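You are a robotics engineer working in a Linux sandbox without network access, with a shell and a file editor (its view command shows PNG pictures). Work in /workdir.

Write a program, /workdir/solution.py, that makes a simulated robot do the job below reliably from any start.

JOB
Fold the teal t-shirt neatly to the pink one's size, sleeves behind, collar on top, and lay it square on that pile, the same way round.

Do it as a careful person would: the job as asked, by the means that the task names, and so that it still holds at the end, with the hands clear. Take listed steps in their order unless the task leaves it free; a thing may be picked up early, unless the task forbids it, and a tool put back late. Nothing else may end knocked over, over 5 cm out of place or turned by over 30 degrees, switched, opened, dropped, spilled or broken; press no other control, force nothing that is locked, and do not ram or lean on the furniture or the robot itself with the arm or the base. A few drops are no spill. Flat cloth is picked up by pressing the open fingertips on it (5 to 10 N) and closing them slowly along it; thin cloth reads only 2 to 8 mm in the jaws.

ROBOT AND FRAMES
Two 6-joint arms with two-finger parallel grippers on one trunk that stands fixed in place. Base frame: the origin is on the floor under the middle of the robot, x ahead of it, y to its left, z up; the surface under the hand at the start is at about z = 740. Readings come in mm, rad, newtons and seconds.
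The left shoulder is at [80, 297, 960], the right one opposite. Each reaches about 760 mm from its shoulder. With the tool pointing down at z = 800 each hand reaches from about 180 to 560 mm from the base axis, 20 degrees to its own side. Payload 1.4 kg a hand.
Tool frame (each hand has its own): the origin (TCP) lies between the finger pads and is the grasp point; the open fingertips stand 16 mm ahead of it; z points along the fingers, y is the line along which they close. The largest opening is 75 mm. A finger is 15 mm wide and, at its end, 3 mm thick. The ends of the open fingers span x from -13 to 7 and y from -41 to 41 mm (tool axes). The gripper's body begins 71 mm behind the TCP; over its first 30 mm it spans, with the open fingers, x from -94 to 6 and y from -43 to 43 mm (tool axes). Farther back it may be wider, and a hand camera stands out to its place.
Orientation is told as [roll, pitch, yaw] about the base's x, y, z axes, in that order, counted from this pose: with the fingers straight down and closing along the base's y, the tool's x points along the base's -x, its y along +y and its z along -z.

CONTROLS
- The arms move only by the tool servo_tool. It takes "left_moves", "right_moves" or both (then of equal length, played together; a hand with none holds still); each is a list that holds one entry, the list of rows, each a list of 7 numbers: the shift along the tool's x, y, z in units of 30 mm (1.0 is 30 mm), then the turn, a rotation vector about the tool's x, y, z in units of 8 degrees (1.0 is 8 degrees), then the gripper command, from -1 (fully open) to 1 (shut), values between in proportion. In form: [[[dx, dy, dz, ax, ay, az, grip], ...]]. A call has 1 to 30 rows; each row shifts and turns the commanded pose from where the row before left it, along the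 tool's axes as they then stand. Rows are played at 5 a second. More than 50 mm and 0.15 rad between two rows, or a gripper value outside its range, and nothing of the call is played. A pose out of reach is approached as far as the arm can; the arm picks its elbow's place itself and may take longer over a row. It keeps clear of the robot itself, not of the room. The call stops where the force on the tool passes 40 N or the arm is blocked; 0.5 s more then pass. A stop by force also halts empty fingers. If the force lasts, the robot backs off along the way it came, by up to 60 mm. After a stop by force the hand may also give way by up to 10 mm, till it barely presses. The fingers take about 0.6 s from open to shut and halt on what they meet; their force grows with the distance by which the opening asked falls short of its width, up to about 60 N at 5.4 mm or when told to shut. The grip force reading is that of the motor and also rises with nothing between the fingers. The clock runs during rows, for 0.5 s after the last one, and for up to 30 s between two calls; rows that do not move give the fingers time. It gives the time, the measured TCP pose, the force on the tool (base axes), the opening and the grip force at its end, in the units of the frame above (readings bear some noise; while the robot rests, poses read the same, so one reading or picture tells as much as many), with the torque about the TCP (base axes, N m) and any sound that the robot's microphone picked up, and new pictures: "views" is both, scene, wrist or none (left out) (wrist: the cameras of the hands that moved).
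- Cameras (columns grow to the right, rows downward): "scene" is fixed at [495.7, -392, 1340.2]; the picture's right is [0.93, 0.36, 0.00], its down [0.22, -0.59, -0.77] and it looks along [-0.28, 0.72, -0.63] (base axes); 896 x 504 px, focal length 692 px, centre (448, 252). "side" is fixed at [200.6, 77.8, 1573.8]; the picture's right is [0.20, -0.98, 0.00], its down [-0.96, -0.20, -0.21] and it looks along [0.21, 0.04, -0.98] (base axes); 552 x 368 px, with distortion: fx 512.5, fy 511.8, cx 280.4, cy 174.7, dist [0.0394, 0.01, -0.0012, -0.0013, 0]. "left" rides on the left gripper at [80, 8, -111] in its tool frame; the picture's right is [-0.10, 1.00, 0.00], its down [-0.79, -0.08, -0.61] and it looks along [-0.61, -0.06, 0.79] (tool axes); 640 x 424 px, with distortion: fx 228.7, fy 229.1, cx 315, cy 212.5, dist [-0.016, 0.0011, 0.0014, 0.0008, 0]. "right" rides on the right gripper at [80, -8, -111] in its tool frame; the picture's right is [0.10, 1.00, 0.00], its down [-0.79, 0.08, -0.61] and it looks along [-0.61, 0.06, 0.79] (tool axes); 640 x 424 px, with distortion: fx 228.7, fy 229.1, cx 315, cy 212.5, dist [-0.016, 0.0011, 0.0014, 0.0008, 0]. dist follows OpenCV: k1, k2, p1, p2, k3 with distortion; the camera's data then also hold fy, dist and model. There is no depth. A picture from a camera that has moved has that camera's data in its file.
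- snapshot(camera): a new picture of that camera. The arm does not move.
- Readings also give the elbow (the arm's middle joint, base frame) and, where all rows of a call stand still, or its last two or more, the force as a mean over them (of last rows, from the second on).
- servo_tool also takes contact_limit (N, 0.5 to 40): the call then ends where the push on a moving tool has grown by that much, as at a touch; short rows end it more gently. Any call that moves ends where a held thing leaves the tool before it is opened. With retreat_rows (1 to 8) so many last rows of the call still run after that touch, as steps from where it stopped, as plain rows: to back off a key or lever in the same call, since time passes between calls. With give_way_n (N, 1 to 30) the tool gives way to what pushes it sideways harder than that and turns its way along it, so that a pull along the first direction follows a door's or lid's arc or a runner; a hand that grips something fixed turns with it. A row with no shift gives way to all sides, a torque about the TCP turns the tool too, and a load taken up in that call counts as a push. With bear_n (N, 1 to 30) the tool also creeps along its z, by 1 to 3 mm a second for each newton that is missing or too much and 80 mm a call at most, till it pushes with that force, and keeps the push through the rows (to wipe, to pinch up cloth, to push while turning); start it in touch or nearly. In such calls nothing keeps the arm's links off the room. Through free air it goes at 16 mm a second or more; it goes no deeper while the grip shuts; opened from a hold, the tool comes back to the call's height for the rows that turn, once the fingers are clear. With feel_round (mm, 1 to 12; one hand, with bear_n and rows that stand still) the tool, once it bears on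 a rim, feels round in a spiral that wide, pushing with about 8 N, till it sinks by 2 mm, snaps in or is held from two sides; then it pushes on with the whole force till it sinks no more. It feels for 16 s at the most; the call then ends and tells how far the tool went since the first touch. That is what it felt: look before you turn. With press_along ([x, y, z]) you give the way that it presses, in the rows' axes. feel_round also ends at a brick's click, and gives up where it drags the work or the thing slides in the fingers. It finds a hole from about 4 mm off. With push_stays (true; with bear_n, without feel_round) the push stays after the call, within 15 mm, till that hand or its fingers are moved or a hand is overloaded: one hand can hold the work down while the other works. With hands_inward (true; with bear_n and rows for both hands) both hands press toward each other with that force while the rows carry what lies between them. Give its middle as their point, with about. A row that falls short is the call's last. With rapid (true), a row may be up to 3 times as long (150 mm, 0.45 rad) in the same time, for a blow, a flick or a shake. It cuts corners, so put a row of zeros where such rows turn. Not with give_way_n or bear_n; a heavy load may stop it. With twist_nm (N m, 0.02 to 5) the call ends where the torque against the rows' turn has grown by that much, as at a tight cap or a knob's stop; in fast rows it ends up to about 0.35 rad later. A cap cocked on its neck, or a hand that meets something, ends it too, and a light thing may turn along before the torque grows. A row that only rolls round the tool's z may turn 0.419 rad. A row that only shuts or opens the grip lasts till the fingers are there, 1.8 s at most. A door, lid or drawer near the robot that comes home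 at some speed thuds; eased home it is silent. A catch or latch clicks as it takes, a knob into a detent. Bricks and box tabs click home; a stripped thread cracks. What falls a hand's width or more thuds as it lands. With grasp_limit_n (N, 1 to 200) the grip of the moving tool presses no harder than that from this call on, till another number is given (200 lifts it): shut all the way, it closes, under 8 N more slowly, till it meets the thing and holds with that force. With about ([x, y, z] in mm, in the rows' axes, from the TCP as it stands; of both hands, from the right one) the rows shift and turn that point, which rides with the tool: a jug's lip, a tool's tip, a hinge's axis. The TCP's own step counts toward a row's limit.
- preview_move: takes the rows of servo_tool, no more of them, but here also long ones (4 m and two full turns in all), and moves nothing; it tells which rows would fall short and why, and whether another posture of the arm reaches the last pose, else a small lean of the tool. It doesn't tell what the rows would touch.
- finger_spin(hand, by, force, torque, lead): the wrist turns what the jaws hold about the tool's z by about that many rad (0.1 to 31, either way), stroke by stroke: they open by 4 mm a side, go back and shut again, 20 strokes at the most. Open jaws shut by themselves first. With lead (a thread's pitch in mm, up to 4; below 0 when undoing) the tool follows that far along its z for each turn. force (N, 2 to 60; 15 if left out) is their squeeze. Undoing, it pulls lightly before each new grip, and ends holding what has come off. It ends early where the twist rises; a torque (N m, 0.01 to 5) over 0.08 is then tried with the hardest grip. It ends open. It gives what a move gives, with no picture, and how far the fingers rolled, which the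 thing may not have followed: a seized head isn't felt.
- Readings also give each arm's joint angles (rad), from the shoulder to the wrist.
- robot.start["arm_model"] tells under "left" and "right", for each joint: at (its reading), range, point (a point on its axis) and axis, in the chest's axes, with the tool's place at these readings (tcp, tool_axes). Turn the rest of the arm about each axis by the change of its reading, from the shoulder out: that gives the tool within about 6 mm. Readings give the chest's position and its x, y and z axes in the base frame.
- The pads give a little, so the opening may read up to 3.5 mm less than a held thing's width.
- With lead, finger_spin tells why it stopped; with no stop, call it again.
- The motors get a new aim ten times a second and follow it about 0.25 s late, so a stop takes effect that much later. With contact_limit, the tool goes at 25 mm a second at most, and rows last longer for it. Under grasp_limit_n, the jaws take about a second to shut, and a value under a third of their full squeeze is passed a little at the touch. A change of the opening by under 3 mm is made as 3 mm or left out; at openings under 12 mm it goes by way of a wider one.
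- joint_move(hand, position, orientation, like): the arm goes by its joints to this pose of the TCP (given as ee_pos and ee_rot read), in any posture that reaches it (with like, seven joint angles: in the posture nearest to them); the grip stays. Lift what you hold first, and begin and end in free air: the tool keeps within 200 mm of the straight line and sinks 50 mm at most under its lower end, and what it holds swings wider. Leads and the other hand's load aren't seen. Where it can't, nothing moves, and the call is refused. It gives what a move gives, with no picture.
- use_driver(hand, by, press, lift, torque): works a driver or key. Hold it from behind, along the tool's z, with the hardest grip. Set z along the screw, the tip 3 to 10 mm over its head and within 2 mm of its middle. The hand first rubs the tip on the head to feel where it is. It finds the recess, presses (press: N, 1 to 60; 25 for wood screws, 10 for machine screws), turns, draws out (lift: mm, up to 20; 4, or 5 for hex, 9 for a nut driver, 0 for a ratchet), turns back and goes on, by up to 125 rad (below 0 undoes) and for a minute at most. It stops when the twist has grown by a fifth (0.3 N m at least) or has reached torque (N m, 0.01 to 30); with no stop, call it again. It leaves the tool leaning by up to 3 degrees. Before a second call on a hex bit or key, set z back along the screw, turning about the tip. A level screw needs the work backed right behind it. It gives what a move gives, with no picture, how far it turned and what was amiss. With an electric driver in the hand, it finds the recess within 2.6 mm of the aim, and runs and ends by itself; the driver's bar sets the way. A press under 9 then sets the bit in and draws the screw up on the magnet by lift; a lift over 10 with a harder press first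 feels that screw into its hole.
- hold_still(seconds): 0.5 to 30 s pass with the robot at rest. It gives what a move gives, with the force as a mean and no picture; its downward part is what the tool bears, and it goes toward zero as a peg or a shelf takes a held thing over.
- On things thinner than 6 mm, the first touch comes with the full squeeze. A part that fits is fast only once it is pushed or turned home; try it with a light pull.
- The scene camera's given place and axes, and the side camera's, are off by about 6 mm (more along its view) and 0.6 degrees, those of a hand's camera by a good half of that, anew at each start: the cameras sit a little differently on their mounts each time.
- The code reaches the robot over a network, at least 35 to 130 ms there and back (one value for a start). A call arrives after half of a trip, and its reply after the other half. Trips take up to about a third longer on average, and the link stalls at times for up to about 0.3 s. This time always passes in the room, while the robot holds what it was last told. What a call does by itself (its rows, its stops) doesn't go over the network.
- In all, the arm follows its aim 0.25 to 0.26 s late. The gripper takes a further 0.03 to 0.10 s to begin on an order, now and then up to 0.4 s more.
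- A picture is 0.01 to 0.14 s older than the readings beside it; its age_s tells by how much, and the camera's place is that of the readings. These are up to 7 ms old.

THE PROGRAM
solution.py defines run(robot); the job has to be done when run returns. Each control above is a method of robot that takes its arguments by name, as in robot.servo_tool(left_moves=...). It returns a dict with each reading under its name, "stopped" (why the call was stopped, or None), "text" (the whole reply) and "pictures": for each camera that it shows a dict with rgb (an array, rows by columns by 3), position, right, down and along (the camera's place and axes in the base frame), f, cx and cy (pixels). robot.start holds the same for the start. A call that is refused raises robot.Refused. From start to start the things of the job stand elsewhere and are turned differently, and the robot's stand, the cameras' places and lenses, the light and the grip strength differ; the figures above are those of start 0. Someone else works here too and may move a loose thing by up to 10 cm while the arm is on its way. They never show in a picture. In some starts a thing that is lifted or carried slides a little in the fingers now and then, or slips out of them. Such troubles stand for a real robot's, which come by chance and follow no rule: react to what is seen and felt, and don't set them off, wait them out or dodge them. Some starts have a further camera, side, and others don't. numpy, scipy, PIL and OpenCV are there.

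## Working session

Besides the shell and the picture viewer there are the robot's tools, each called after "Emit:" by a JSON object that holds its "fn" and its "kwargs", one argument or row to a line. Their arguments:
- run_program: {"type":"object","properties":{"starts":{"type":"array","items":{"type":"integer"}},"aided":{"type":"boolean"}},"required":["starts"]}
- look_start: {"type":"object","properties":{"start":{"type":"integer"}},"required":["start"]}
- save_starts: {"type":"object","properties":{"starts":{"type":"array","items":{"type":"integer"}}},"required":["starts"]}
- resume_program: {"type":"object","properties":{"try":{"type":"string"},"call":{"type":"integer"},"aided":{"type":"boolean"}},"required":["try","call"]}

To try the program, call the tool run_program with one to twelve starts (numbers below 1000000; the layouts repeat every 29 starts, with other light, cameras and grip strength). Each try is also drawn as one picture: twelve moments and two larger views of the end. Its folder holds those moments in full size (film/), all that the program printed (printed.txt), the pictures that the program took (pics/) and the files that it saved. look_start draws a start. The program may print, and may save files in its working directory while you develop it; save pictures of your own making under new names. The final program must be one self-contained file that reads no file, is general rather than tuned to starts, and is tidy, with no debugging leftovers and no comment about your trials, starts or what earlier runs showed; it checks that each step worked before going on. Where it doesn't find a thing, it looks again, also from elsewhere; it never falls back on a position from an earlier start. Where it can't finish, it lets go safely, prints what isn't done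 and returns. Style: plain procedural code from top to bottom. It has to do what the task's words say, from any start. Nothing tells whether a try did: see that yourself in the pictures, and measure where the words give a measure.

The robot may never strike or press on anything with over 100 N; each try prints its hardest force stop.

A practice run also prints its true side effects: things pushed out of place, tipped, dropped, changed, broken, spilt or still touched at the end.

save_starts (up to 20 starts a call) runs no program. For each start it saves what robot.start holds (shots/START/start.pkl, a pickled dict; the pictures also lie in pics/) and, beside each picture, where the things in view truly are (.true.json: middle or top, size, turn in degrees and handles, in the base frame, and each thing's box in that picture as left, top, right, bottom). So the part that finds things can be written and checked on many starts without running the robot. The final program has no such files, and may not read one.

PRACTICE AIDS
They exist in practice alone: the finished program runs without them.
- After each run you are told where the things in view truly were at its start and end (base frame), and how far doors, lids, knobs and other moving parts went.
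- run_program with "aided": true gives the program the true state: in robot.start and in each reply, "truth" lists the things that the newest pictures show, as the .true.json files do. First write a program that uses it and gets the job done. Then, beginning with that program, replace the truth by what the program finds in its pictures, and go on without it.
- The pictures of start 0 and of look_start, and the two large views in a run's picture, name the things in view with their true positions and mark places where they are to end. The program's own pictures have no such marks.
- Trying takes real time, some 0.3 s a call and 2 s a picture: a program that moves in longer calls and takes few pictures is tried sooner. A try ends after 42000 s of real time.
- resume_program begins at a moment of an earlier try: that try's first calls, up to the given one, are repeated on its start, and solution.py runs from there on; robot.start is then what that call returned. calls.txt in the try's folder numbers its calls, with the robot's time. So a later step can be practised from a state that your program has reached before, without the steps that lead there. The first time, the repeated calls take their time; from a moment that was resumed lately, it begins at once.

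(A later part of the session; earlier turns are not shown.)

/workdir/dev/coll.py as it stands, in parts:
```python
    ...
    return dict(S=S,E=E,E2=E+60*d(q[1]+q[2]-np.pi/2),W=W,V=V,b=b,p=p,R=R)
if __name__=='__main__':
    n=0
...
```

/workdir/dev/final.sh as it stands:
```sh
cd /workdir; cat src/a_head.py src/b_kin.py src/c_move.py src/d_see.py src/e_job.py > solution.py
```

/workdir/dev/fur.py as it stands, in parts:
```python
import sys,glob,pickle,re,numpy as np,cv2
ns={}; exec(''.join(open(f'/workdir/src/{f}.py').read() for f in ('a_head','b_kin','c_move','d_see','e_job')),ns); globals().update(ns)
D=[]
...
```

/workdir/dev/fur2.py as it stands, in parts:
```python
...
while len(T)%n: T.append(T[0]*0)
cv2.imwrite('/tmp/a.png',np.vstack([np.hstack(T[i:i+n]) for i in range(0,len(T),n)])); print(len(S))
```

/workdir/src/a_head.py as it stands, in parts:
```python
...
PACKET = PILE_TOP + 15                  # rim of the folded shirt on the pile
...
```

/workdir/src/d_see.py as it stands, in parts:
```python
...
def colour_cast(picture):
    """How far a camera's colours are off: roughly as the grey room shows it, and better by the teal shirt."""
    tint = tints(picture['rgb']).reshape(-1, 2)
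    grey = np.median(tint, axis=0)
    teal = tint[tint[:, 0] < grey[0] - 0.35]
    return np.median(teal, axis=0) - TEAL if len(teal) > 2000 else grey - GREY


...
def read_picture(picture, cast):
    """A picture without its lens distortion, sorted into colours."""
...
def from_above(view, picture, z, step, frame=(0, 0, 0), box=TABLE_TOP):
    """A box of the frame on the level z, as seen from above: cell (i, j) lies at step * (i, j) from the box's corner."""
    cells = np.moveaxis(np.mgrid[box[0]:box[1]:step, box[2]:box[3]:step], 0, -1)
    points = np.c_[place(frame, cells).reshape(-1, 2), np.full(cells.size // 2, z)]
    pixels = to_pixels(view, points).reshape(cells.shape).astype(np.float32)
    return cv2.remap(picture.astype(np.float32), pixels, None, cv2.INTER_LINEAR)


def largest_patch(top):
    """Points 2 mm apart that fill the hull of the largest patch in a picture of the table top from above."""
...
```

Emit:
{"fn": "run_program", "kwargs": {
  "starts": [283,290,291,292,293,294,295,296,297,298,299,300],
  "aided": false
}}

```text
start 283: the program ran to its end; ended at 256 s after 135 calls; force stops 0; side effects: none; picture: runs/047_start283/film.png
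truly, at the start (base frame, mm): teal t-shirt middle [483.0, 137.0, 742.0], its own corners (two of the hem, then the upper outer ends) [[241.0, 342.0, 742.0], [208.0, -21.0, 743.0], [585.0, -148.0, 742.0], [634.0, 399.0, 742.0]], the middle of its top edge [706.0, 117.0, 742.0], 100% lying open; folded pink t-shirt middle [335.0, -330.0, 771.0], turned -81.0 degrees; folded grey t-shirt middle [335.0, -321.0, 750.0], turned -84.0 degrees
truly, at the end (base frame, mm): teal t-shirt middle [332.0, -325.0, 795.0], its own corners (two of the hem, then the upper outer ends) [[409.0, -261.0, 783.0], [433.0, -318.0, 783.0], [345.0, -266.0, 782.0], [352.0, -319.0, 787.0]], the middle of its top edge [448.0, -297.0, 782.0], 27% lying open; folded pink t-shirt middle [335.0, -330.0, 771.0], turned -81.0 degrees; folded grey t-shirt middle [335.0, -321.0, 750.0], turned -84.0 degrees
truly, parts that move: white card box inner wall turns from 90 (shut) to 0 (open) degrees: 0 at the start, 0 to 0 on the way, 0 at the end; white card box wall top turns from 90 (shut) to 0 (open) degrees: 0 at the start, 0 to 0 on the way, 0 at the end; white card box front wall turns from 90 (shut) to 0 (open) degrees: -0 at the start, -0 to -0 on the way, -0 at the end; white card box left front ear turns from 90 (shut) to 0 (open) degrees: 0 at the start, 0 to 0 on the way, 0 at the end; white card box left side turns from 90 (shut) to 0 (open) degrees: 0 at the start, 0 to 0 on the way, 0 at the end; white card box left back ear turns from 90 (shut) to 0 (open) degrees: 0 at the start, 0 to 0 on the way, 0 at the end; white card box back wall turns from 90 (shut) to 0 (open) degrees: -0 at the start, -0 to -0 on the way, -0 at the end; white card box right front ear turns from 90 (shut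) to 0 (open) degrees: 0 at the start, 0 to 0 on the way, 0 at the end
Its far, left, near and right edges lie 11, 2, 1 and 14 mm beyond those of the pink shirt.
Its far, left, near and right edges lie 12, 0, 1 and -3 mm beyond those of the pink shirt.
Its far, left, near and right edges lie 15, 0, -3 and 1 mm beyond those of the pink shirt.
Done: the teal t-shirt lies folded on the pile.

start 290: the program ran to its end; ended at 178 s after 102 calls; force stops 0; side effects: none; picture: runs/047_start290/film.png
truly, at the start (base frame, mm): teal t-shirt middle [489.0, 122.0, 742.0], its own corners (two of the hem, then the upper outer ends) [[226.0, 299.0, 742.0], [233.0, -66.0, 743.0], [621.0, -150.0, 743.0], [610.0, 399.0, 743.0]], the middle of its top edge [713.0, 127.0, 742.0], 100% lying open; folded pink t-shirt middle [334.0, -323.0, 771.0], turned -90.0 degrees; folded grey t-shirt middle [331.0, -320.0, 750.0], turned -93.0 degrees
truly, at the end (base frame, mm): teal t-shirt middle [324.0, -318.0, 792.0], its own corners (two of the hem, then the upper outer ends) [[433.0, -275.0, 783.0], [444.0, -335.0, 783.0], [341.0, -262.0, 782.0], [353.0, -331.0, 788.0]], the middle of its top edge [440.0, -319.0, 790.0], 30% lying open; folded pink t-shirt middle [334.0, -323.0, 771.0], turned -90.0 degrees; folded grey t-shirt middle [331.0, -320.0, 750.0], turned -93.0 degrees
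truly, parts that move: white card box inner wall turns from 90 (shut) to 0 (open) degrees: 0 at the start, 0 to 0 on the way, 0 at the end; white card box wall top turns from 90 (shut) to 0 (open) degrees: 0 at the start, 0 to 0 on the way, 0 at the end; white card box front wall turns from 90 (shut) to 0 (open) degrees: -0 at the start, -0 to -0 on the way, -0 at the end; white card box left front ear turns from 90 (shut) to 0 (open) degrees: 0 at the start, 0 to 0 on the way, 0 at the end; white card box left side turns from 90 (shut) to 0 (open) degrees: 0 at the start, 0 to 0 on the way, 0 at the end; white card box back wall turns from 90 (shut) to 0 (open) degrees: -0 at the start, -0 to -0 on the way, -0 at the end; white card box right front ear turns from 90 (shut) to 0 (open) degrees: 0 at the start, 0 to 0 on the way, 0 at the end; white card box left back ear turns from 90 (shut) to 0 (open) degrees: 0 at the start, 0 to 0 on the way, 0 at the end
Its far, left, near and right edges lie 7, 7, 4 and -6 mm beyond those of the pink shirt.
Its far, left, near and right edges lie 7, 8, 6 and -2 mm beyond those of the pink shirt.
Done: the teal t-shirt lies folded on the pile.

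start 291: the program ran to its end; ended at 199 s after 115 calls; force stops 0; side effects: none; picture: runs/047_start291/film.png
truly, at the start (base frame, mm): teal t-shirt middle [432.0, 127.0, 742.0], its own corners (two of the hem, then the upper outer ends) [[169.0, 304.0, 742.0], [176.0, -61.0, 743.0], [565.0, -145.0, 743.0], [553.0, 404.0, 743.0]], the middle of its top edge [656.0, 132.0, 742.0], 100% lying open; folded pink t-shirt middle [324.0, -346.0, 771.0], turned -90.0 degrees; folded grey t-shirt middle [321.0, -343.0, 750.0], turned -92.0 degrees
truly, at the end (base frame, mm): teal t-shirt middle [320.0, -338.0, 795.0], its own corners (two of the hem, then the upper outer ends) [[424.0, -262.0, 783.0], [433.0, -378.0, 783.0], [338.0, -301.0, 782.0], [372.0, -308.0, 782.0]], the middle of its top edge [431.0, -322.0, 788.0], 28% lying open; folded pink t-shirt middle [324.0, -346.0, 771.0], turned -90.0 degrees; folded grey t-shirt middle [321.0, -343.0, 750.0], turned -92.0 degrees
truly, parts that move: white card box inner wall turns from 90 (shut) to 0 (open) degrees: 0 at the start, 0 to 0 on the way, 0 at the end; white card box wall top turns from 90 (shut) to 0 (open) degrees: 0 at the start, 0 to 0 on the way, 0 at the end; white card box front wall turns from 90 (shut) to 0 (open) degrees: -0 at the start, -0 to -0 on the way, -0 at the end; white card box left front ear turns from 90 (shut) to 0 (open) degrees: 0 at the start, 0 to 0 on the way, 0 at the end; white card box left side turns from 90 (shut) to 0 (open) degrees: 0 at the start, 0 to 0 on the way, 0 at the end; white card box back wall turns from 90 (shut) to 0 (open) degrees: -0 at the start, -0 to -0 on the way, -0 at the end; white card box left back ear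 turns from 90 (shut) to 0 (open) degrees: 0 at the start, 0 to 0 on the way, 0 at the end; white card box right front ear turns from 90 (shut) to 0 (open) degrees: 0 at the start, 0 to 0 on the way, 0 at the end
Its far, left, near and right edges lie 14, 16, 0 and 0 mm beyond those of the pink shirt.
Its far, left, near and right edges lie 14, 18, 3 and 4 mm beyond those of the pink shirt.
Done: the teal t-shirt lies folded on the pile.

start 292: the program ran to its end; ended at 195 s after 115 calls; force stops 0; side effects: none; picture: runs/047_start292/film.png
truly, at the start (base frame, mm): teal t-shirt middle [475.0, 139.0, 742.0], its own corners (two of the hem, then the upper outer ends) [[227.0, 337.0, 742.0], [205.0, -27.0, 743.0], [585.0, -142.0, 743.0], [618.0, 405.0, 743.0]], the middle of its top edge [699.0, 125.0, 742.0], 100% lying open; folded pink t-shirt middle [348.0, -340.0, 771.0], turned -86.0 degrees; folded grey t-shirt middle [348.0, -334.0, 750.0], turned -88.0 degrees
truly, at the end (base frame, mm): teal t-shirt middle [341.0, -331.0, 794.0], its own corners (two of the hem, then the upper outer ends) [[425.0, -266.0, 783.0], [467.0, -360.0, 783.0], [376.0, -290.0, 782.0], [387.0, -320.0, 787.0]], the middle of its top edge [446.0, -317.0, 787.0], 29% lying open; folded pink t-shirt middle [348.0, -340.0, 771.0], turned -86.0 degrees; folded grey t-shirt middle [348.0, -334.0, 750.0], turned -88.0 degrees
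truly, parts that move: white card box inner wall turns from 90 (shut) to 0 (open) degrees: 0 at the start, 0 to 0 on the way, 0 at the end; white card box wall top turns from 90 (shut) to 0 (open) degrees: 0 at the start, 0 to 0 on the way, 0 at the end; white card box front wall turns from 90 (shut) to 0 (open) degrees: -0 at the start, -0 to -0 on the way, -0 at the end; white card box left front ear turns from 90 (shut) to 0 (open) degrees: 0 at the start, 0 to 0 on the way, 0 at the end; white card box left side turns from 90 (shut) to 0 (open) degrees: 0 at the start, 0 to 0 on the way, 0 at the end; white card box back wall turns from 90 (shut) to 0 (open) degrees: -0 at the start, -0 to -0 on the way, -0 at the end; white card box left back ear turns from 90 (shut) to 0 (open) degrees: 0 at the start, 0 to 0 on the way, 0 at the end; white card box right front ear turns from 90 (shut) to 0 (open) degrees: 0 at the start, 0 to 0 on the way, 0 at the end
Its far, left, near and right edges lie 6, 8, 2 and -6 mm beyond those of the pink shirt.
Its far, left, near and right edges lie 5, 12, 1 and -4 mm beyond those of the pink shirt.
Done: the teal t-shirt lies folded on the pile.

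start 293: the program ran to its end; ended at 176 s after 102 calls; force stops 0; side effects: none; picture: runs/047_start293/film.png
truly, at the start (base frame, mm): teal t-shirt middle [451.0, 185.0, 742.0], its own corners (two of the hem, then the upper outer ends) [[183.0, 354.0, 742.0], [201.0, -10.0, 743.0], [592.0, -82.0, 742.0], [564.0, 466.0, 743.0]], the middle of its top edge [675.0, 197.0, 742.0], 100% lying open; folded pink t-shirt middle [388.0, -301.0, 771.0], turned -100.0 degrees; folded grey t-shirt middle [386.0, -303.0, 750.0], turned -102.0 degrees
truly, at the end (base frame, mm): teal t-shirt middle [375.0, -286.0, 792.0], its own corners (two of the hem, then the upper outer ends) [[505.0, -235.0, 788.0], [479.0, -301.0, 783.0], [410.0, -229.0, 782.0], [413.0, -299.0, 792.0]], the middle of its top edge [492.0, -314.0, 790.0], 29% lying open; folded pink t-shirt middle [388.0, -301.0, 771.0], turned -100.0 degrees; folded grey t-shirt middle [386.0, -303.0, 750.0], turned -102.0 degrees; white card box inner wall middle [313.0, -438.0, 741.0], turned to 0.0 degrees (shut 90.0, open 0.0)
truly, parts that move: white card box inner wall turns from 90 (shut) to 0 (open) degrees: 0 at the start, 0 to 0 on the way, 0 at the end; white card box wall top turns from 90 (shut) to 0 (open) degrees: 0 at the start, 0 to 0 on the way, 0 at the end; white card box right front ear turns from 90 (shut) to 0 (open) degrees: 0 at the start, 0 to 0 on the way, 0 at the end; white card box front wall turns from 90 (shut) to 0 (open) degrees: -0 at the start, -0 to -0 on the way, -0 at the end; white card box left front ear turns from 90 (shut) to 0 (open) degrees: 0 at the start, 0 to 0 on the way, 0 at the end; white card box left side turns from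 90 (shut) to 0 (open) degrees: 0 at the start, 0 to 0 on the way, 0 at the end; white card box back wall turns from 90 (shut) to 0 (open) degrees: -0 at the start, -0 to -0 on the way, -0 at the end; white card box left back ear turns from 90 (shut) to 0 (open) degrees: 0 at the start, 0 to 0 on the way, 0 at the end
Its far, left, near and right edges lie 5, 10, 7 and -7 mm beyond those of the pink shirt.
Its far, left, near and right edges lie 5, 14, 9 and -8 mm beyond those of the pink shirt.
Done: the teal t-shirt lies folded on the pile.

start 294: the program ran to its end; ended at 223 s after 122 calls; force stops 0; side effects: none; picture: runs/047_start294/film.png
truly, at the start (base frame, mm): teal t-shirt middle [441.0, 136.0, 742.0], its own corners (two of the hem, then the upper outer ends) [[180.0, 316.0, 742.0], [183.0, -49.0, 743.0], [571.0, -137.0, 742.0], [565.0, 412.0, 742.0]], the middle of its top edge [665.0, 138.0, 742.0], 100% lying open; folded pink t-shirt middle [391.0, -301.0, 771.0], turned -97.0 degrees; folded grey t-shirt middle [389.0, -304.0, 750.0], turned -100.0 degrees
truly, at the end (base frame, mm): teal t-shirt middle [377.0, -301.0, 792.0], its own corners (two of the hem, then the upper outer ends) [[497.0, -252.0, 783.0], [463.0, -313.0, 783.0], [357.0, -266.0, 782.0], [429.0, -284.0, 783.0]], the middle of its top edge [497.0, -311.0, 788.0], 30% lying open; folded pink t-shirt middle [391.0, -301.0, 771.0], turned -97.0 degrees; folded grey t-shirt middle [389.0, -304.0, 750.0], turned -100.0 degrees
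truly, parts that move: white card box inner wall turns from 90 (shut) to 0 (open) degrees: 0 at the start, 0 to 0 on the way, 0 at the end; white card box wall top turns from 90 (shut) to 0 (open) degrees: 0 at the start, 0 to 0 on the way, 0 at the end; white card box right front ear turns from 90 (shut) to 0 (open) degrees: 0 at the start, 0 to 0 on the way, 0 at the end; white card box front wall turns from 90 (shut) to 0 (open) degrees: -0 at the start, -0 to -0 on the way, -0 at the end; white card box left front ear turns from 90 (shut) to 0 (open) degrees: 0 at the start, 0 to 0 on the way, 0 at the end; white card box right side turns from 90 (shut) to 0 (open) degrees: 0 at the start, 0 to 0 on the way, 0 at the end; white card box left side turns from 90 (shut) to 0 (open) degrees: 0 at the start, 0 to 0 on the way, 0 at the end; white card box back wall turns from 90 (shut) to 0 (open) degrees: -0 at the start, -0 to -0 on the way, -0 at the end
Its far, left, near and right edges lie -4, -4, 0 and -1 mm beyond those of the pink shirt.
Its far, left, near and right edges lie 6, 1, 2 and 19 mm beyond those of the pink shirt.
Its far, left, near and right edges lie 4, 4, 2 and 21 mm beyond those of the pink shirt.
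Done: the teal t-shirt lies folded on the pile.

start 295: the program ran to its end; ended at 188 s after 104 calls; force stops 0; side effects: none; picture: runs/047_start295/film.png
truly, at the start (base frame, mm): teal t-shirt middle [447.0, 95.0, 742.0], its own corners (two of the hem, then the upper outer ends) [[187.0, 277.0, 742.0], [187.0, -87.0, 743.0], [574.0, -180.0, 743.0], [574.0, 369.0, 743.0]], the middle of its top edge [671.0, 95.0, 742.0], 100% lying open; folded pink t-shirt middle [339.0, -323.0, 771.0], turned -100.0 degrees; folded grey t-shirt middle [337.0, -326.0, 750.0], turned -103.0 degrees
truly, at the end (base frame, mm): teal t-shirt middle [327.0, -321.0, 793.0], its own corners (two of the hem, then the upper outer ends) [[448.0, -285.0, 783.0], [440.0, -367.0, 783.0], [344.0, -276.0, 783.0], [361.0, -331.0, 787.0]], the middle of its top edge [440.0, -342.0, 793.0], 29% lying open; folded pink t-shirt middle [339.0, -323.0, 771.0], turned -100.0 degrees; folded grey t-shirt middle [337.0, -326.0, 750.0], turned -103.0 degrees
truly, parts that move: white card box inner wall turns from 90 (shut) to 0 (open) degrees: 0 at the start, 0 to 0 on the way, 0 at the end; white card box wall top turns from 90 (shut) to 0 (open) degrees: 0 at the start, 0 to 0 on the way, 0 at the end; white card box front wall turns from 90 (shut) to 0 (open) degrees: -0 at the start, -0 to -0 on the way, -0 at the end; white card box left front ear turns from 90 (shut) to 0 (open) degrees: 0 at the start, 0 to 0 on the way, 0 at the end; white card box left side turns from 90 (shut) to 0 (open) degrees: 0 at the start, 0 to 0 on the way, 0 at the end; white card box left back ear turns from 90 (shut) to 0 (open) degrees: 0 at the start, 0 to 0 on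 the way, 0 at the end; white card box back wall turns from 90 (shut) to 0 (open) degrees: -0 at the start, -0 to -0 on the way, -0 at the end; white card box right front ear turns from 90 (shut) to 0 (open) degrees: 0 at the start, 0 to 0 on the way, 0 at the end
Its far, left, near and right edges lie 4, 5, 1 and 1 mm beyond those of the pink shirt.
Its far, left, near and right edges lie 5, 6, 2 and 2 mm beyond those of the pink shirt.
Done: the teal t-shirt lies folded on the pile.

start 296: the program ran to its end; ended at 210 s after 122 calls; force stops 0; side effects: none; picture: runs/047_start296/film.png
truly, at the start (base frame, mm): teal t-shirt middle [450.0, 137.0, 742.0], its own corners (two of the hem, then the upper outer ends) [[205.0, 338.0, 742.0], [178.0, -26.0, 743.0], [556.0, -146.0, 743.0], [597.0, 401.0, 743.0]], the middle of its top edge [673.0, 121.0, 742.0], 100% lying open; folded pink t-shirt middle [360.0, -296.0, 771.0], turned -100.0 degrees; folded grey t-shirt middle [358.0, -299.0, 750.0], turned -102.0 degrees
truly, at the end (base frame, mm): teal t-shirt middle [344.0, -298.0, 792.0], its own corners (two of the hem, then the upper outer ends) [[470.0, -253.0, 783.0], [441.0, -325.0, 783.0], [331.0, -261.0, 782.0], [413.0, -276.0, 783.0]], the middle of its top edge [463.0, -323.0, 787.0], 31% lying open; folded pink t-shirt middle [360.0, -296.0, 771.0], turned -100.0 degrees; folded grey t-shirt middle [358.0, -299.0, 750.0], turned -102.0 degrees
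truly, parts that move: white card box inner wall turns from 90 (shut) to 0 (open) degrees: 0 at the start, 0 to 0 on the way, 0 at the end; white card box wall top turns from 90 (shut) to 0 (open) degrees: 0 at the start, 0 to 0 on the way, 0 at the end; white card box front wall turns from 90 (shut) to 0 (open) degrees: -0 at the start, -0 to -0 on the way, -0 at the end; white card box left front ear turns from 90 (shut) to 0 (open) degrees: 0 at the start, 0 to 0 on the way, 0 at the end; white card box left side turns from 90 (shut) to 0 (open) degrees: 0 at the start, 0 to 0 on the way, 0 at the end; white card box back wall turns from 90 (shut) to 0 (open) degrees: -0 at the start, -0 to -0 on the way, -0 at the end; white card box left back ear turns from 90 (shut) to 0 (open) degrees: 0 at the start, 0 to 0 on the way, 0 at the end; white card box right front ear turns from 90 (shut) to 0 (open) degrees: 0 at the start, 0 to 0 on the way, 0 at the end
Its far, left, near and right edges lie -2, -1, 14 and -7 mm beyond those of the pink shirt.
Its far, left, near and right edges lie 2, 5, 15 and 12 mm beyond those of the pink shirt.
Its far, left, near and right edges lie 2, 3, 12 and 15 mm beyond those of the pink shirt.
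Done: the teal t-shirt lies folded on the pile.

start 297: the program ran to its end; ended at 179 s after 102 calls; force stops 0; side effects: none; picture: runs/047_start297/film.png
truly, at the start (base frame, mm): teal t-shirt middle [434.0, 131.0, 742.0], its own corners (two of the hem, then the upper outer ends) [[169.0, 305.0, 742.0], [181.0, -60.0, 743.0], [570.0, -139.0, 742.0], [552.0, 410.0, 743.0]], the middle of its top edge [658.0, 138.0, 742.0], 100% lying open; folded pink t-shirt middle [391.0, -349.0, 771.0], turned -89.0 degrees; folded grey t-shirt middle [388.0, -346.0, 750.0], turned -92.0 degrees
truly, at the end (base frame, mm): teal t-shirt middle [383.0, -349.0, 792.0], its own corners (two of the hem, then the upper outer ends) [[499.0, -284.0, 783.0], [510.0, -381.0, 782.0], [387.0, -310.0, 782.0], [416.0, -349.0, 786.0]], the middle of its top edge [500.0, -350.0, 789.0], 31% lying open; folded pink t-shirt middle [391.0, -349.0, 771.0], turned -89.0 degrees; folded grey t-shirt middle [388.0, -346.0, 750.0], turned -92.0 degrees
truly, parts that move: white card box inner wall turns from 90 (shut) to 0 (open) degrees: 0 at the start, 0 to 0 on the way, 0 at the end; white card box wall top turns from 90 (shut) to 0 (open) degrees: 0 at the start, 0 to 0 on the way, 0 at the end; white card box right front ear turns from 90 (shut) to 0 (open) degrees: 0 at the start, 0 to 0 on the way, 0 at the end; white card box front wall turns from 90 (shut) to 0 (open) degrees: -0 at the start, -0 to -0 on the way, -0 at the end; white card box left front ear turns from 90 (shut) to 0 (open) degrees: 0 at the start, 0 to 0 on the way, 0 at the end; white card box right side turns from 90 (shut) to 0 (open) degrees: 0 at the start, 0 to 0 on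 the way, 0 at the end; white card box left side turns from 90 (shut) to 0 (open) degrees: 0 at the start, 0 to 0 on the way, 0 at the end; white card box right back ear turns from 90 (shut) to 0 (open) degrees: 0 at the start, 0 to 0 on the way, 0 at the end
Its far, left, near and right edges lie 13, 5, -4 and 3 mm beyond those of the pink shirt.
Its far, left, near and right edges lie 11, 16, -3 and 4 mm beyond those of the pink shirt.
Done: the teal t-shirt lies folded on the pile.

start 298: the program ran to its end; ended at 319 s after 179 calls; force stops 0; side effects: none; picture: runs/047_start298/film.png
truly, at the start (base frame, mm): teal t-shirt middle [506.0, 202.0, 742.0], its own corners (two of the hem, then the upper outer ends) [[248.0, 386.0, 742.0], [245.0, 22.0, 743.0], [630.0, -74.0, 743.0], [635.0, 475.0, 743.0]], the middle of its top edge [730.0, 200.0, 742.0], 100% lying open; folded pink t-shirt middle [404.0, -269.0, 771.0], turned -92.0 degrees; folded grey t-shirt middle [401.0, -268.0, 750.0], turned -94.0 degrees; white card box inner wall middle [363.0, -438.0, 741.0], turned to 0.0 degrees (shut 90.0, open 0.0)
truly, at the end (base frame, mm): teal t-shirt middle [382.0, -256.0, 792.0], its own corners (two of the hem, then the upper outer ends) [[269.0, -313.0, 758.0], [292.0, -169.0, 742.0], [481.0, -188.0, 782.0], [438.0, -293.0, 798.0]], the middle of its top edge [540.0, -262.0, 763.0], 32% lying open; folded pink t-shirt middle [404.0, -269.0, 771.0], turned -92.0 degrees; folded grey t-shirt middle [401.0, -268.0, 750.0], turned -94.0 degrees; white card box inner wall middle [363.0, -438.0, 741.0], turned to 0.0 degrees (shut 90.0, open 0.0)
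truly, parts that move: white card box inner wall turns from 90 (shut) to 0 (open) degrees: 0 at the start, 0 to 0 on the way, 0 at the end; white card box right front ear turns from 90 (shut) to 0 (open) degrees: 0 at the start, 0 to 0 on the way, 0 at the end; white card box wall top turns from 90 (shut) to 0 (open) degrees: 0 at the start, 0 to 0 on the way, 0 at the end; white card box front wall turns from 90 (shut) to 0 (open) degrees: -0 at the start, -0 to -0 on the way, -0 at the end; white card box right side turns from 90 (shut) to 0 (open) degrees: 0 at the start, 0 to 0 on the way, 0 at the end; white card box left front ear turns from 90 (shut) to 0 (open) degrees: 0 at the start, 0 to 0 on the way, 0 at the end; white card box left side turns from 90 (shut) to 0 (open) degrees: 0 at the start, 0 to 0 on the way, 0 at the end; white card box back wall turns from 90 (shut) to 0 (open) degrees: -0 at the start, -0 to -0 on the way, -0 at the end
Its far, left, near and right edges lie 8, 26, -3 and -18 mm beyond those of the pink shirt.
Its far, left, near and right edges lie 11, 4, 46 and -10 mm beyond those of the pink shirt.
Its far, left, near and right edges lie 50, 13, 44 and -6 mm beyond those of the pink shirt.
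Its far, left, near and right edges lie 42, 9, 38 and -5 mm beyond those of the pink shirt.
Not done: it is not of the pink shirt's size; it does not lie on the pile edge to edge; it has a pleat.

start 299: the program ran to its end; ended at 178 s after 102 calls; force stops 0; side effects: none; picture: runs/047_start299/film.png
truly, at the start (base frame, mm): teal t-shirt middle [485.0, 133.0, 742.0], its own corners (two of the hem, then the upper outer ends) [[212.0, 296.0, 742.0], [240.0, -68.0, 743.0], [632.0, -131.0, 743.0], [591.0, 417.0, 743.0]], the middle of its top edge [708.0, 150.0, 742.0], 100% lying open; folded pink t-shirt middle [391.0, -296.0, 771.0], turned -102.0 degrees; folded grey t-shirt middle [389.0, -296.0, 750.0], turned -105.0 degrees
truly, at the end (base frame, mm): teal t-shirt middle [375.0, -291.0, 793.0], its own corners (two of the hem, then the upper outer ends) [[500.0, -263.0, 783.0], [474.0, -324.0, 783.0], [377.0, -243.0, 782.0], [411.0, -316.0, 796.0]], the middle of its top edge [491.0, -318.0, 789.0], 29% lying open; folded pink t-shirt middle [391.0, -296.0, 771.0], turned -102.0 degrees; folded grey t-shirt middle [389.0, -296.0, 750.0], turned -105.0 degrees
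truly, parts that move: white card box right front ear turns from 90 (shut) to 0 (open) degrees: 0 at the start, 0 to 0 on the way, 0 at the end; white card box inner wall turns from 90 (shut) to 0 (open) degrees: 0 at the start, 0 to 0 on the way, 0 at the end; white card box wall top turns from 90 (shut) to 0 (open) degrees: 0 at the start, 0 to 0 on the way, 0 at the end; white card box front wall turns from 90 (shut) to 0 (open) degrees: -0 at the start, -0 to -0 on the way, -0 at the end; white card box left front ear turns from 90 (shut) to 0 (open) degrees: 0 at the start, 0 to 0 on the way, 0 at the end; white card box left side turns from 90 (shut) to 0 (open) degrees: 0 at the start, 0 to 0 on the way, 0 at the end; white card box back wall turns from 90 (shut) to 0 (open) degrees: -0 at the start, -0 to -0 on the way, -0 at the end; white card box left back ear turns from 90 (shut) to 0 (open) degrees: 0 at the start, 0 to 0 on the way, 0 at the end
Its far, left, near and right edges lie 3, 6, 2 and -2 mm beyond those of the pink shirt.
Its far, left, near and right edges lie 1, 7, 3 and 0 mm beyond those of the pink shirt.
Done: the teal t-shirt lies folded on the pile.

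start 300: the program ran to its end; ended at 181 s after 102 calls; force stops 0; side effects: none; picture: runs/047_start300/film.png
truly, at the start (base frame, mm): teal t-shirt middle [439.0, 130.0, 742.0], its own corners (two of the hem, then the upper outer ends) [[185.0, 320.0, 742.0], [174.0, -44.0, 743.0], [557.0, -149.0, 743.0], [574.0, 400.0, 743.0]], the middle of its top edge [663.0, 123.0, 742.0], 100% lying open; folded pink t-shirt middle [405.0, -330.0, 771.0], turned -82.0 degrees; folded grey t-shirt middle [406.0, -321.0, 750.0], turned -84.0 degrees
truly, at the end (base frame, mm): teal t-shirt middle [400.0, -329.0, 793.0], its own corners (two of the hem, then the upper outer ends) [[500.0, -241.0, 783.0], [514.0, -329.0, 783.0], [414.0, -270.0, 782.0], [442.0, -335.0, 786.0]], the middle of its top edge [517.0, -318.0, 795.0], 29% lying open; folded pink t-shirt middle [405.0, -330.0, 771.0], turned -82.0 degrees; folded grey t-shirt middle [406.0, -321.0, 750.0], turned -84.0 degrees
truly, parts that move: white card box inner wall turns from 90 (shut) to 0 (open) degrees: 0 at the start, 0 to 0 on the way, 0 at the end; white card box wall top turns from 90 (shut) to 0 (open) degrees: 0 at the start, 0 to 0 on the way, 0 at the end; white card box right front ear turns from 90 (shut) to 0 (open) degrees: 0 at the start, 0 to 0 on the way, 0 at the end; white card box front wall turns from 90 (shut) to 0 (open) degrees: -0 at the start, -0 to -0 on the way, -0 at the end; white card box left front ear turns from 90 (shut) to 0 (open) degrees: 0 at the start, 0 to 0 on the way, 0 at the end; white card box right side turns from 90 (shut) to 0 (open) degrees: 0 at the start, 0 to 0 on the way, 0 at the end; white card box left side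 turns from 90 (shut) to 0 (open) degrees: 0 at the start, 0 to 0 on the way, 0 at the end; white card box right back ear turns from 90 (shut) to 0 (open) degrees: 0 at the start, 0 to 0 on the way, 0 at the end
Its far, left, near and right edges lie 9, 2, 5 and -5 mm beyond those of the pink shirt.
Its far, left, near and right edges lie 11, 1, 4 and 0 mm beyond those of the pink shirt.
Done: the teal t-shirt lies folded on the pile.
```

```bash
cd /workdir; cat > dev/fin.py <<'E'
"""rectified final views from the non-dev build: python3 dev/fin.py BATCH"""
import cv2,glob,numpy as np,sys,re,json
src=''.join(open('/workdir/src/'+f).read() for f in ('a_head.py','b_kin.py','c_move.py','d_see.py','e_job.py')); exec(src)
def load(f):
    p=json.load(open(f[:-4]+'.json')); p['rgb']=np.ascontiguousarray(cv2.imread(f)[...,::-1]); return p
def top(d,f,size=470):
    cast=colour_cast(load(d+'/pics/000_right.png')); p=load(f); v=read_picture(p,cast)
    rgb=cv2.undistort(p['rgb'],v['lens'],np.array(p['dist'],float))
    patch=largest_patch(from_above(v,v['teal'],PACKET,2)); c=patch.mean(0)
    im=from_above(v,rgb,PACKET,340/size,(*c,0),(-170,170,-170,170))[::-1,::-1,::-1]
    im=np.clip(im*np.exp(-np.array([cast[1],0,cast[0]]))*1.25,0,255).astype(np.uint8).copy()
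    im=cv2.resize(im,(size,size)); cv2.putText(im,d.split('start')[-1]+' '+f[-13:-10],(5,22),0,0.7,(0,255,255),2); return im
if __name__=='__main__':
    ims=[top(d,sorted(glob.glob(d+'/pics/*right.png'))[-1]) for d in sorted(glob.glob('/workdir/runs/%s_start*'%sys.argv[1])) if glob.glob(d+'/pics/1*right.png') or glob.glob(d+'/pics/09*right.png')]
    while len(ims)%4: ims.append(0*ims[0])
    cv2.imwrite('/tmp/a.png',np.vstack([np.hstack(ims[i:i+4]) for i in range(0,len(ims),4)]))
E
python3 dev/fin.py 047; ls runs/047_start298/pics | grep png | tr '\n' ' '
```

```text
000_left.png 000_right.png 000_scene.png 000_side.png 001_scene.png 003_left.png 004_right.png 008_left.png 010_left.png 013_left.png 015_left.png 018_left.png 020_left.png 024_right.png 026_right.png 029_right.png 031_right.png 034_right.png 036_scene.png 038_right.png 040_right.png 043_left.png 044_right.png 045_scene.png 047_scene.png 066_right.png 068_left.png 069_scene.png 071_scene.png 083_left.png 084_scene.png 086_scene.png 097_right.png 098_scene.png 100_scene.png 108_left.png 119_right.png 121_right.png 123_scene.png 125_scene.png 142_right.png 144_right.png 146_scene.png 148_scene.png 159_scene.png 161_scene.png 177_right.png 179_right.png 181_scene.png 183_scene.png 203_right.png 206_right.png 
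```

View /tmp/a.png

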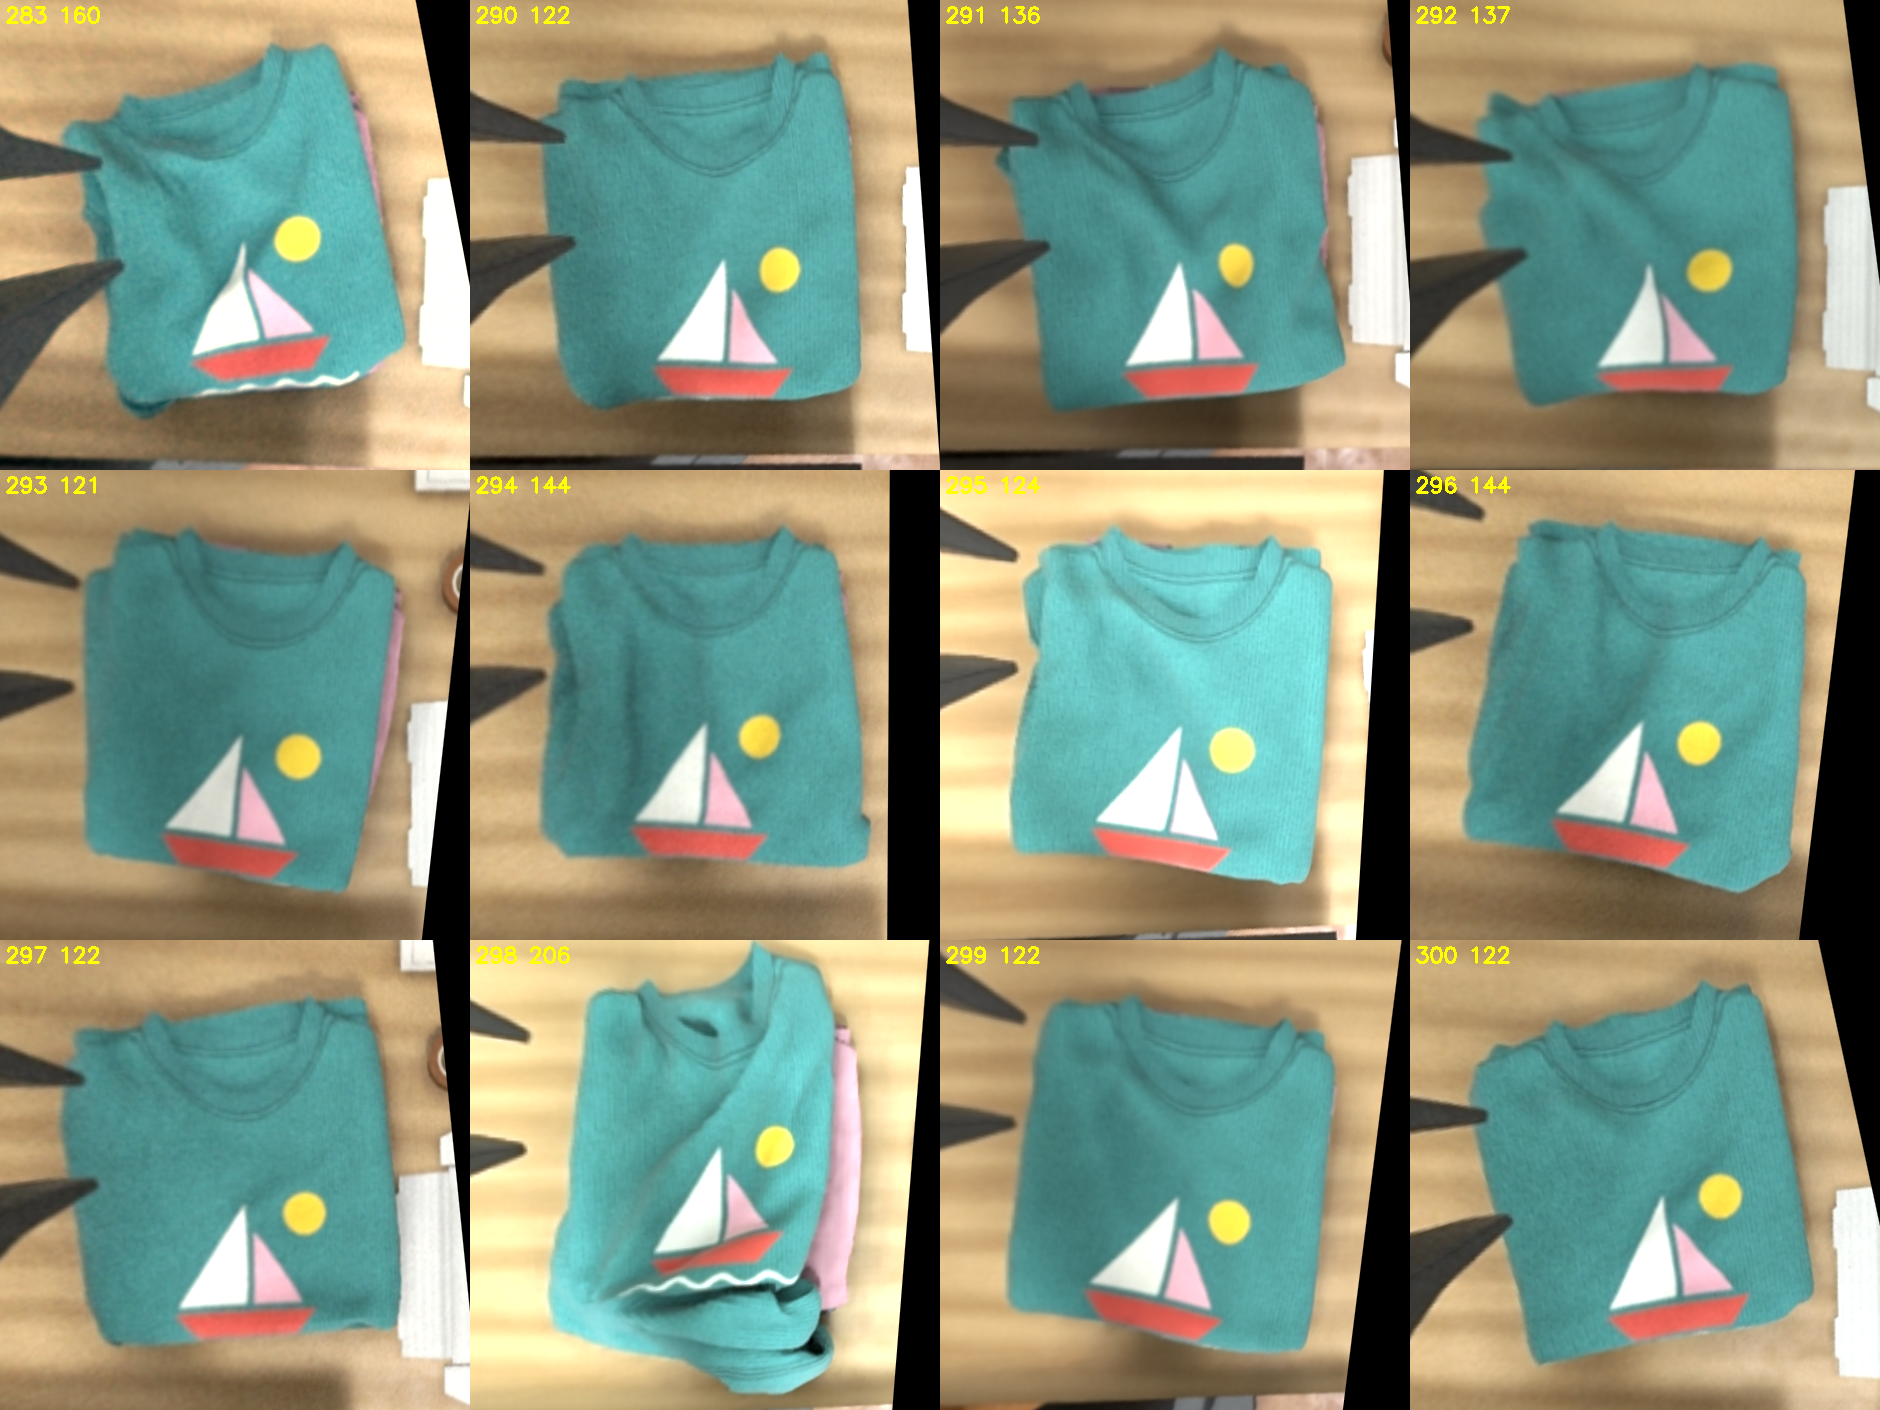

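```bash
cd /workdir; python3 - <<'E'
import cv2,glob,numpy as np
d='runs/047_start298/pics/'
fs=[d+x+'.png' for x in '040_right 066_right 068_left 083_left 097_right 108_left 119_right 121_right 123_scene 125_scene 142_right 144_right 146_scene 159_scene 177_right 179_right'.split()]
ims=[cv2.resize(cv2.imread(f),(480,318)) for f in fs]
for i,f in zip(ims,fs): cv2.putText(i,f[len(d):-4],(5,20),0,0.7,(0,255,255),2)
cv2.imwrite('/tmp/a.png',np.vstack([np.hstack(ims[i:i+4]) for i in range(0,16,4)]))
E
sed -n 60,150p runs/047_start298/calls.txt | cut -c1-110 | awk 'NR%1==0' | head -5; ls runs/047_start298/film
```

```text
60 93.2 s servo_tool
61 95.4 s servo_tool
62 99.7 s servo_tool
63 100.7 s servo_tool
64 101.9 s servo_tool
00_0s.png
01_21s.png
02_48s.png
03_75s.png
04_92s.png
05_110s.png
06_126s.png
07_159s.png
08_198s.png
09_231s.png
10_268s.png
11_319s.png
```

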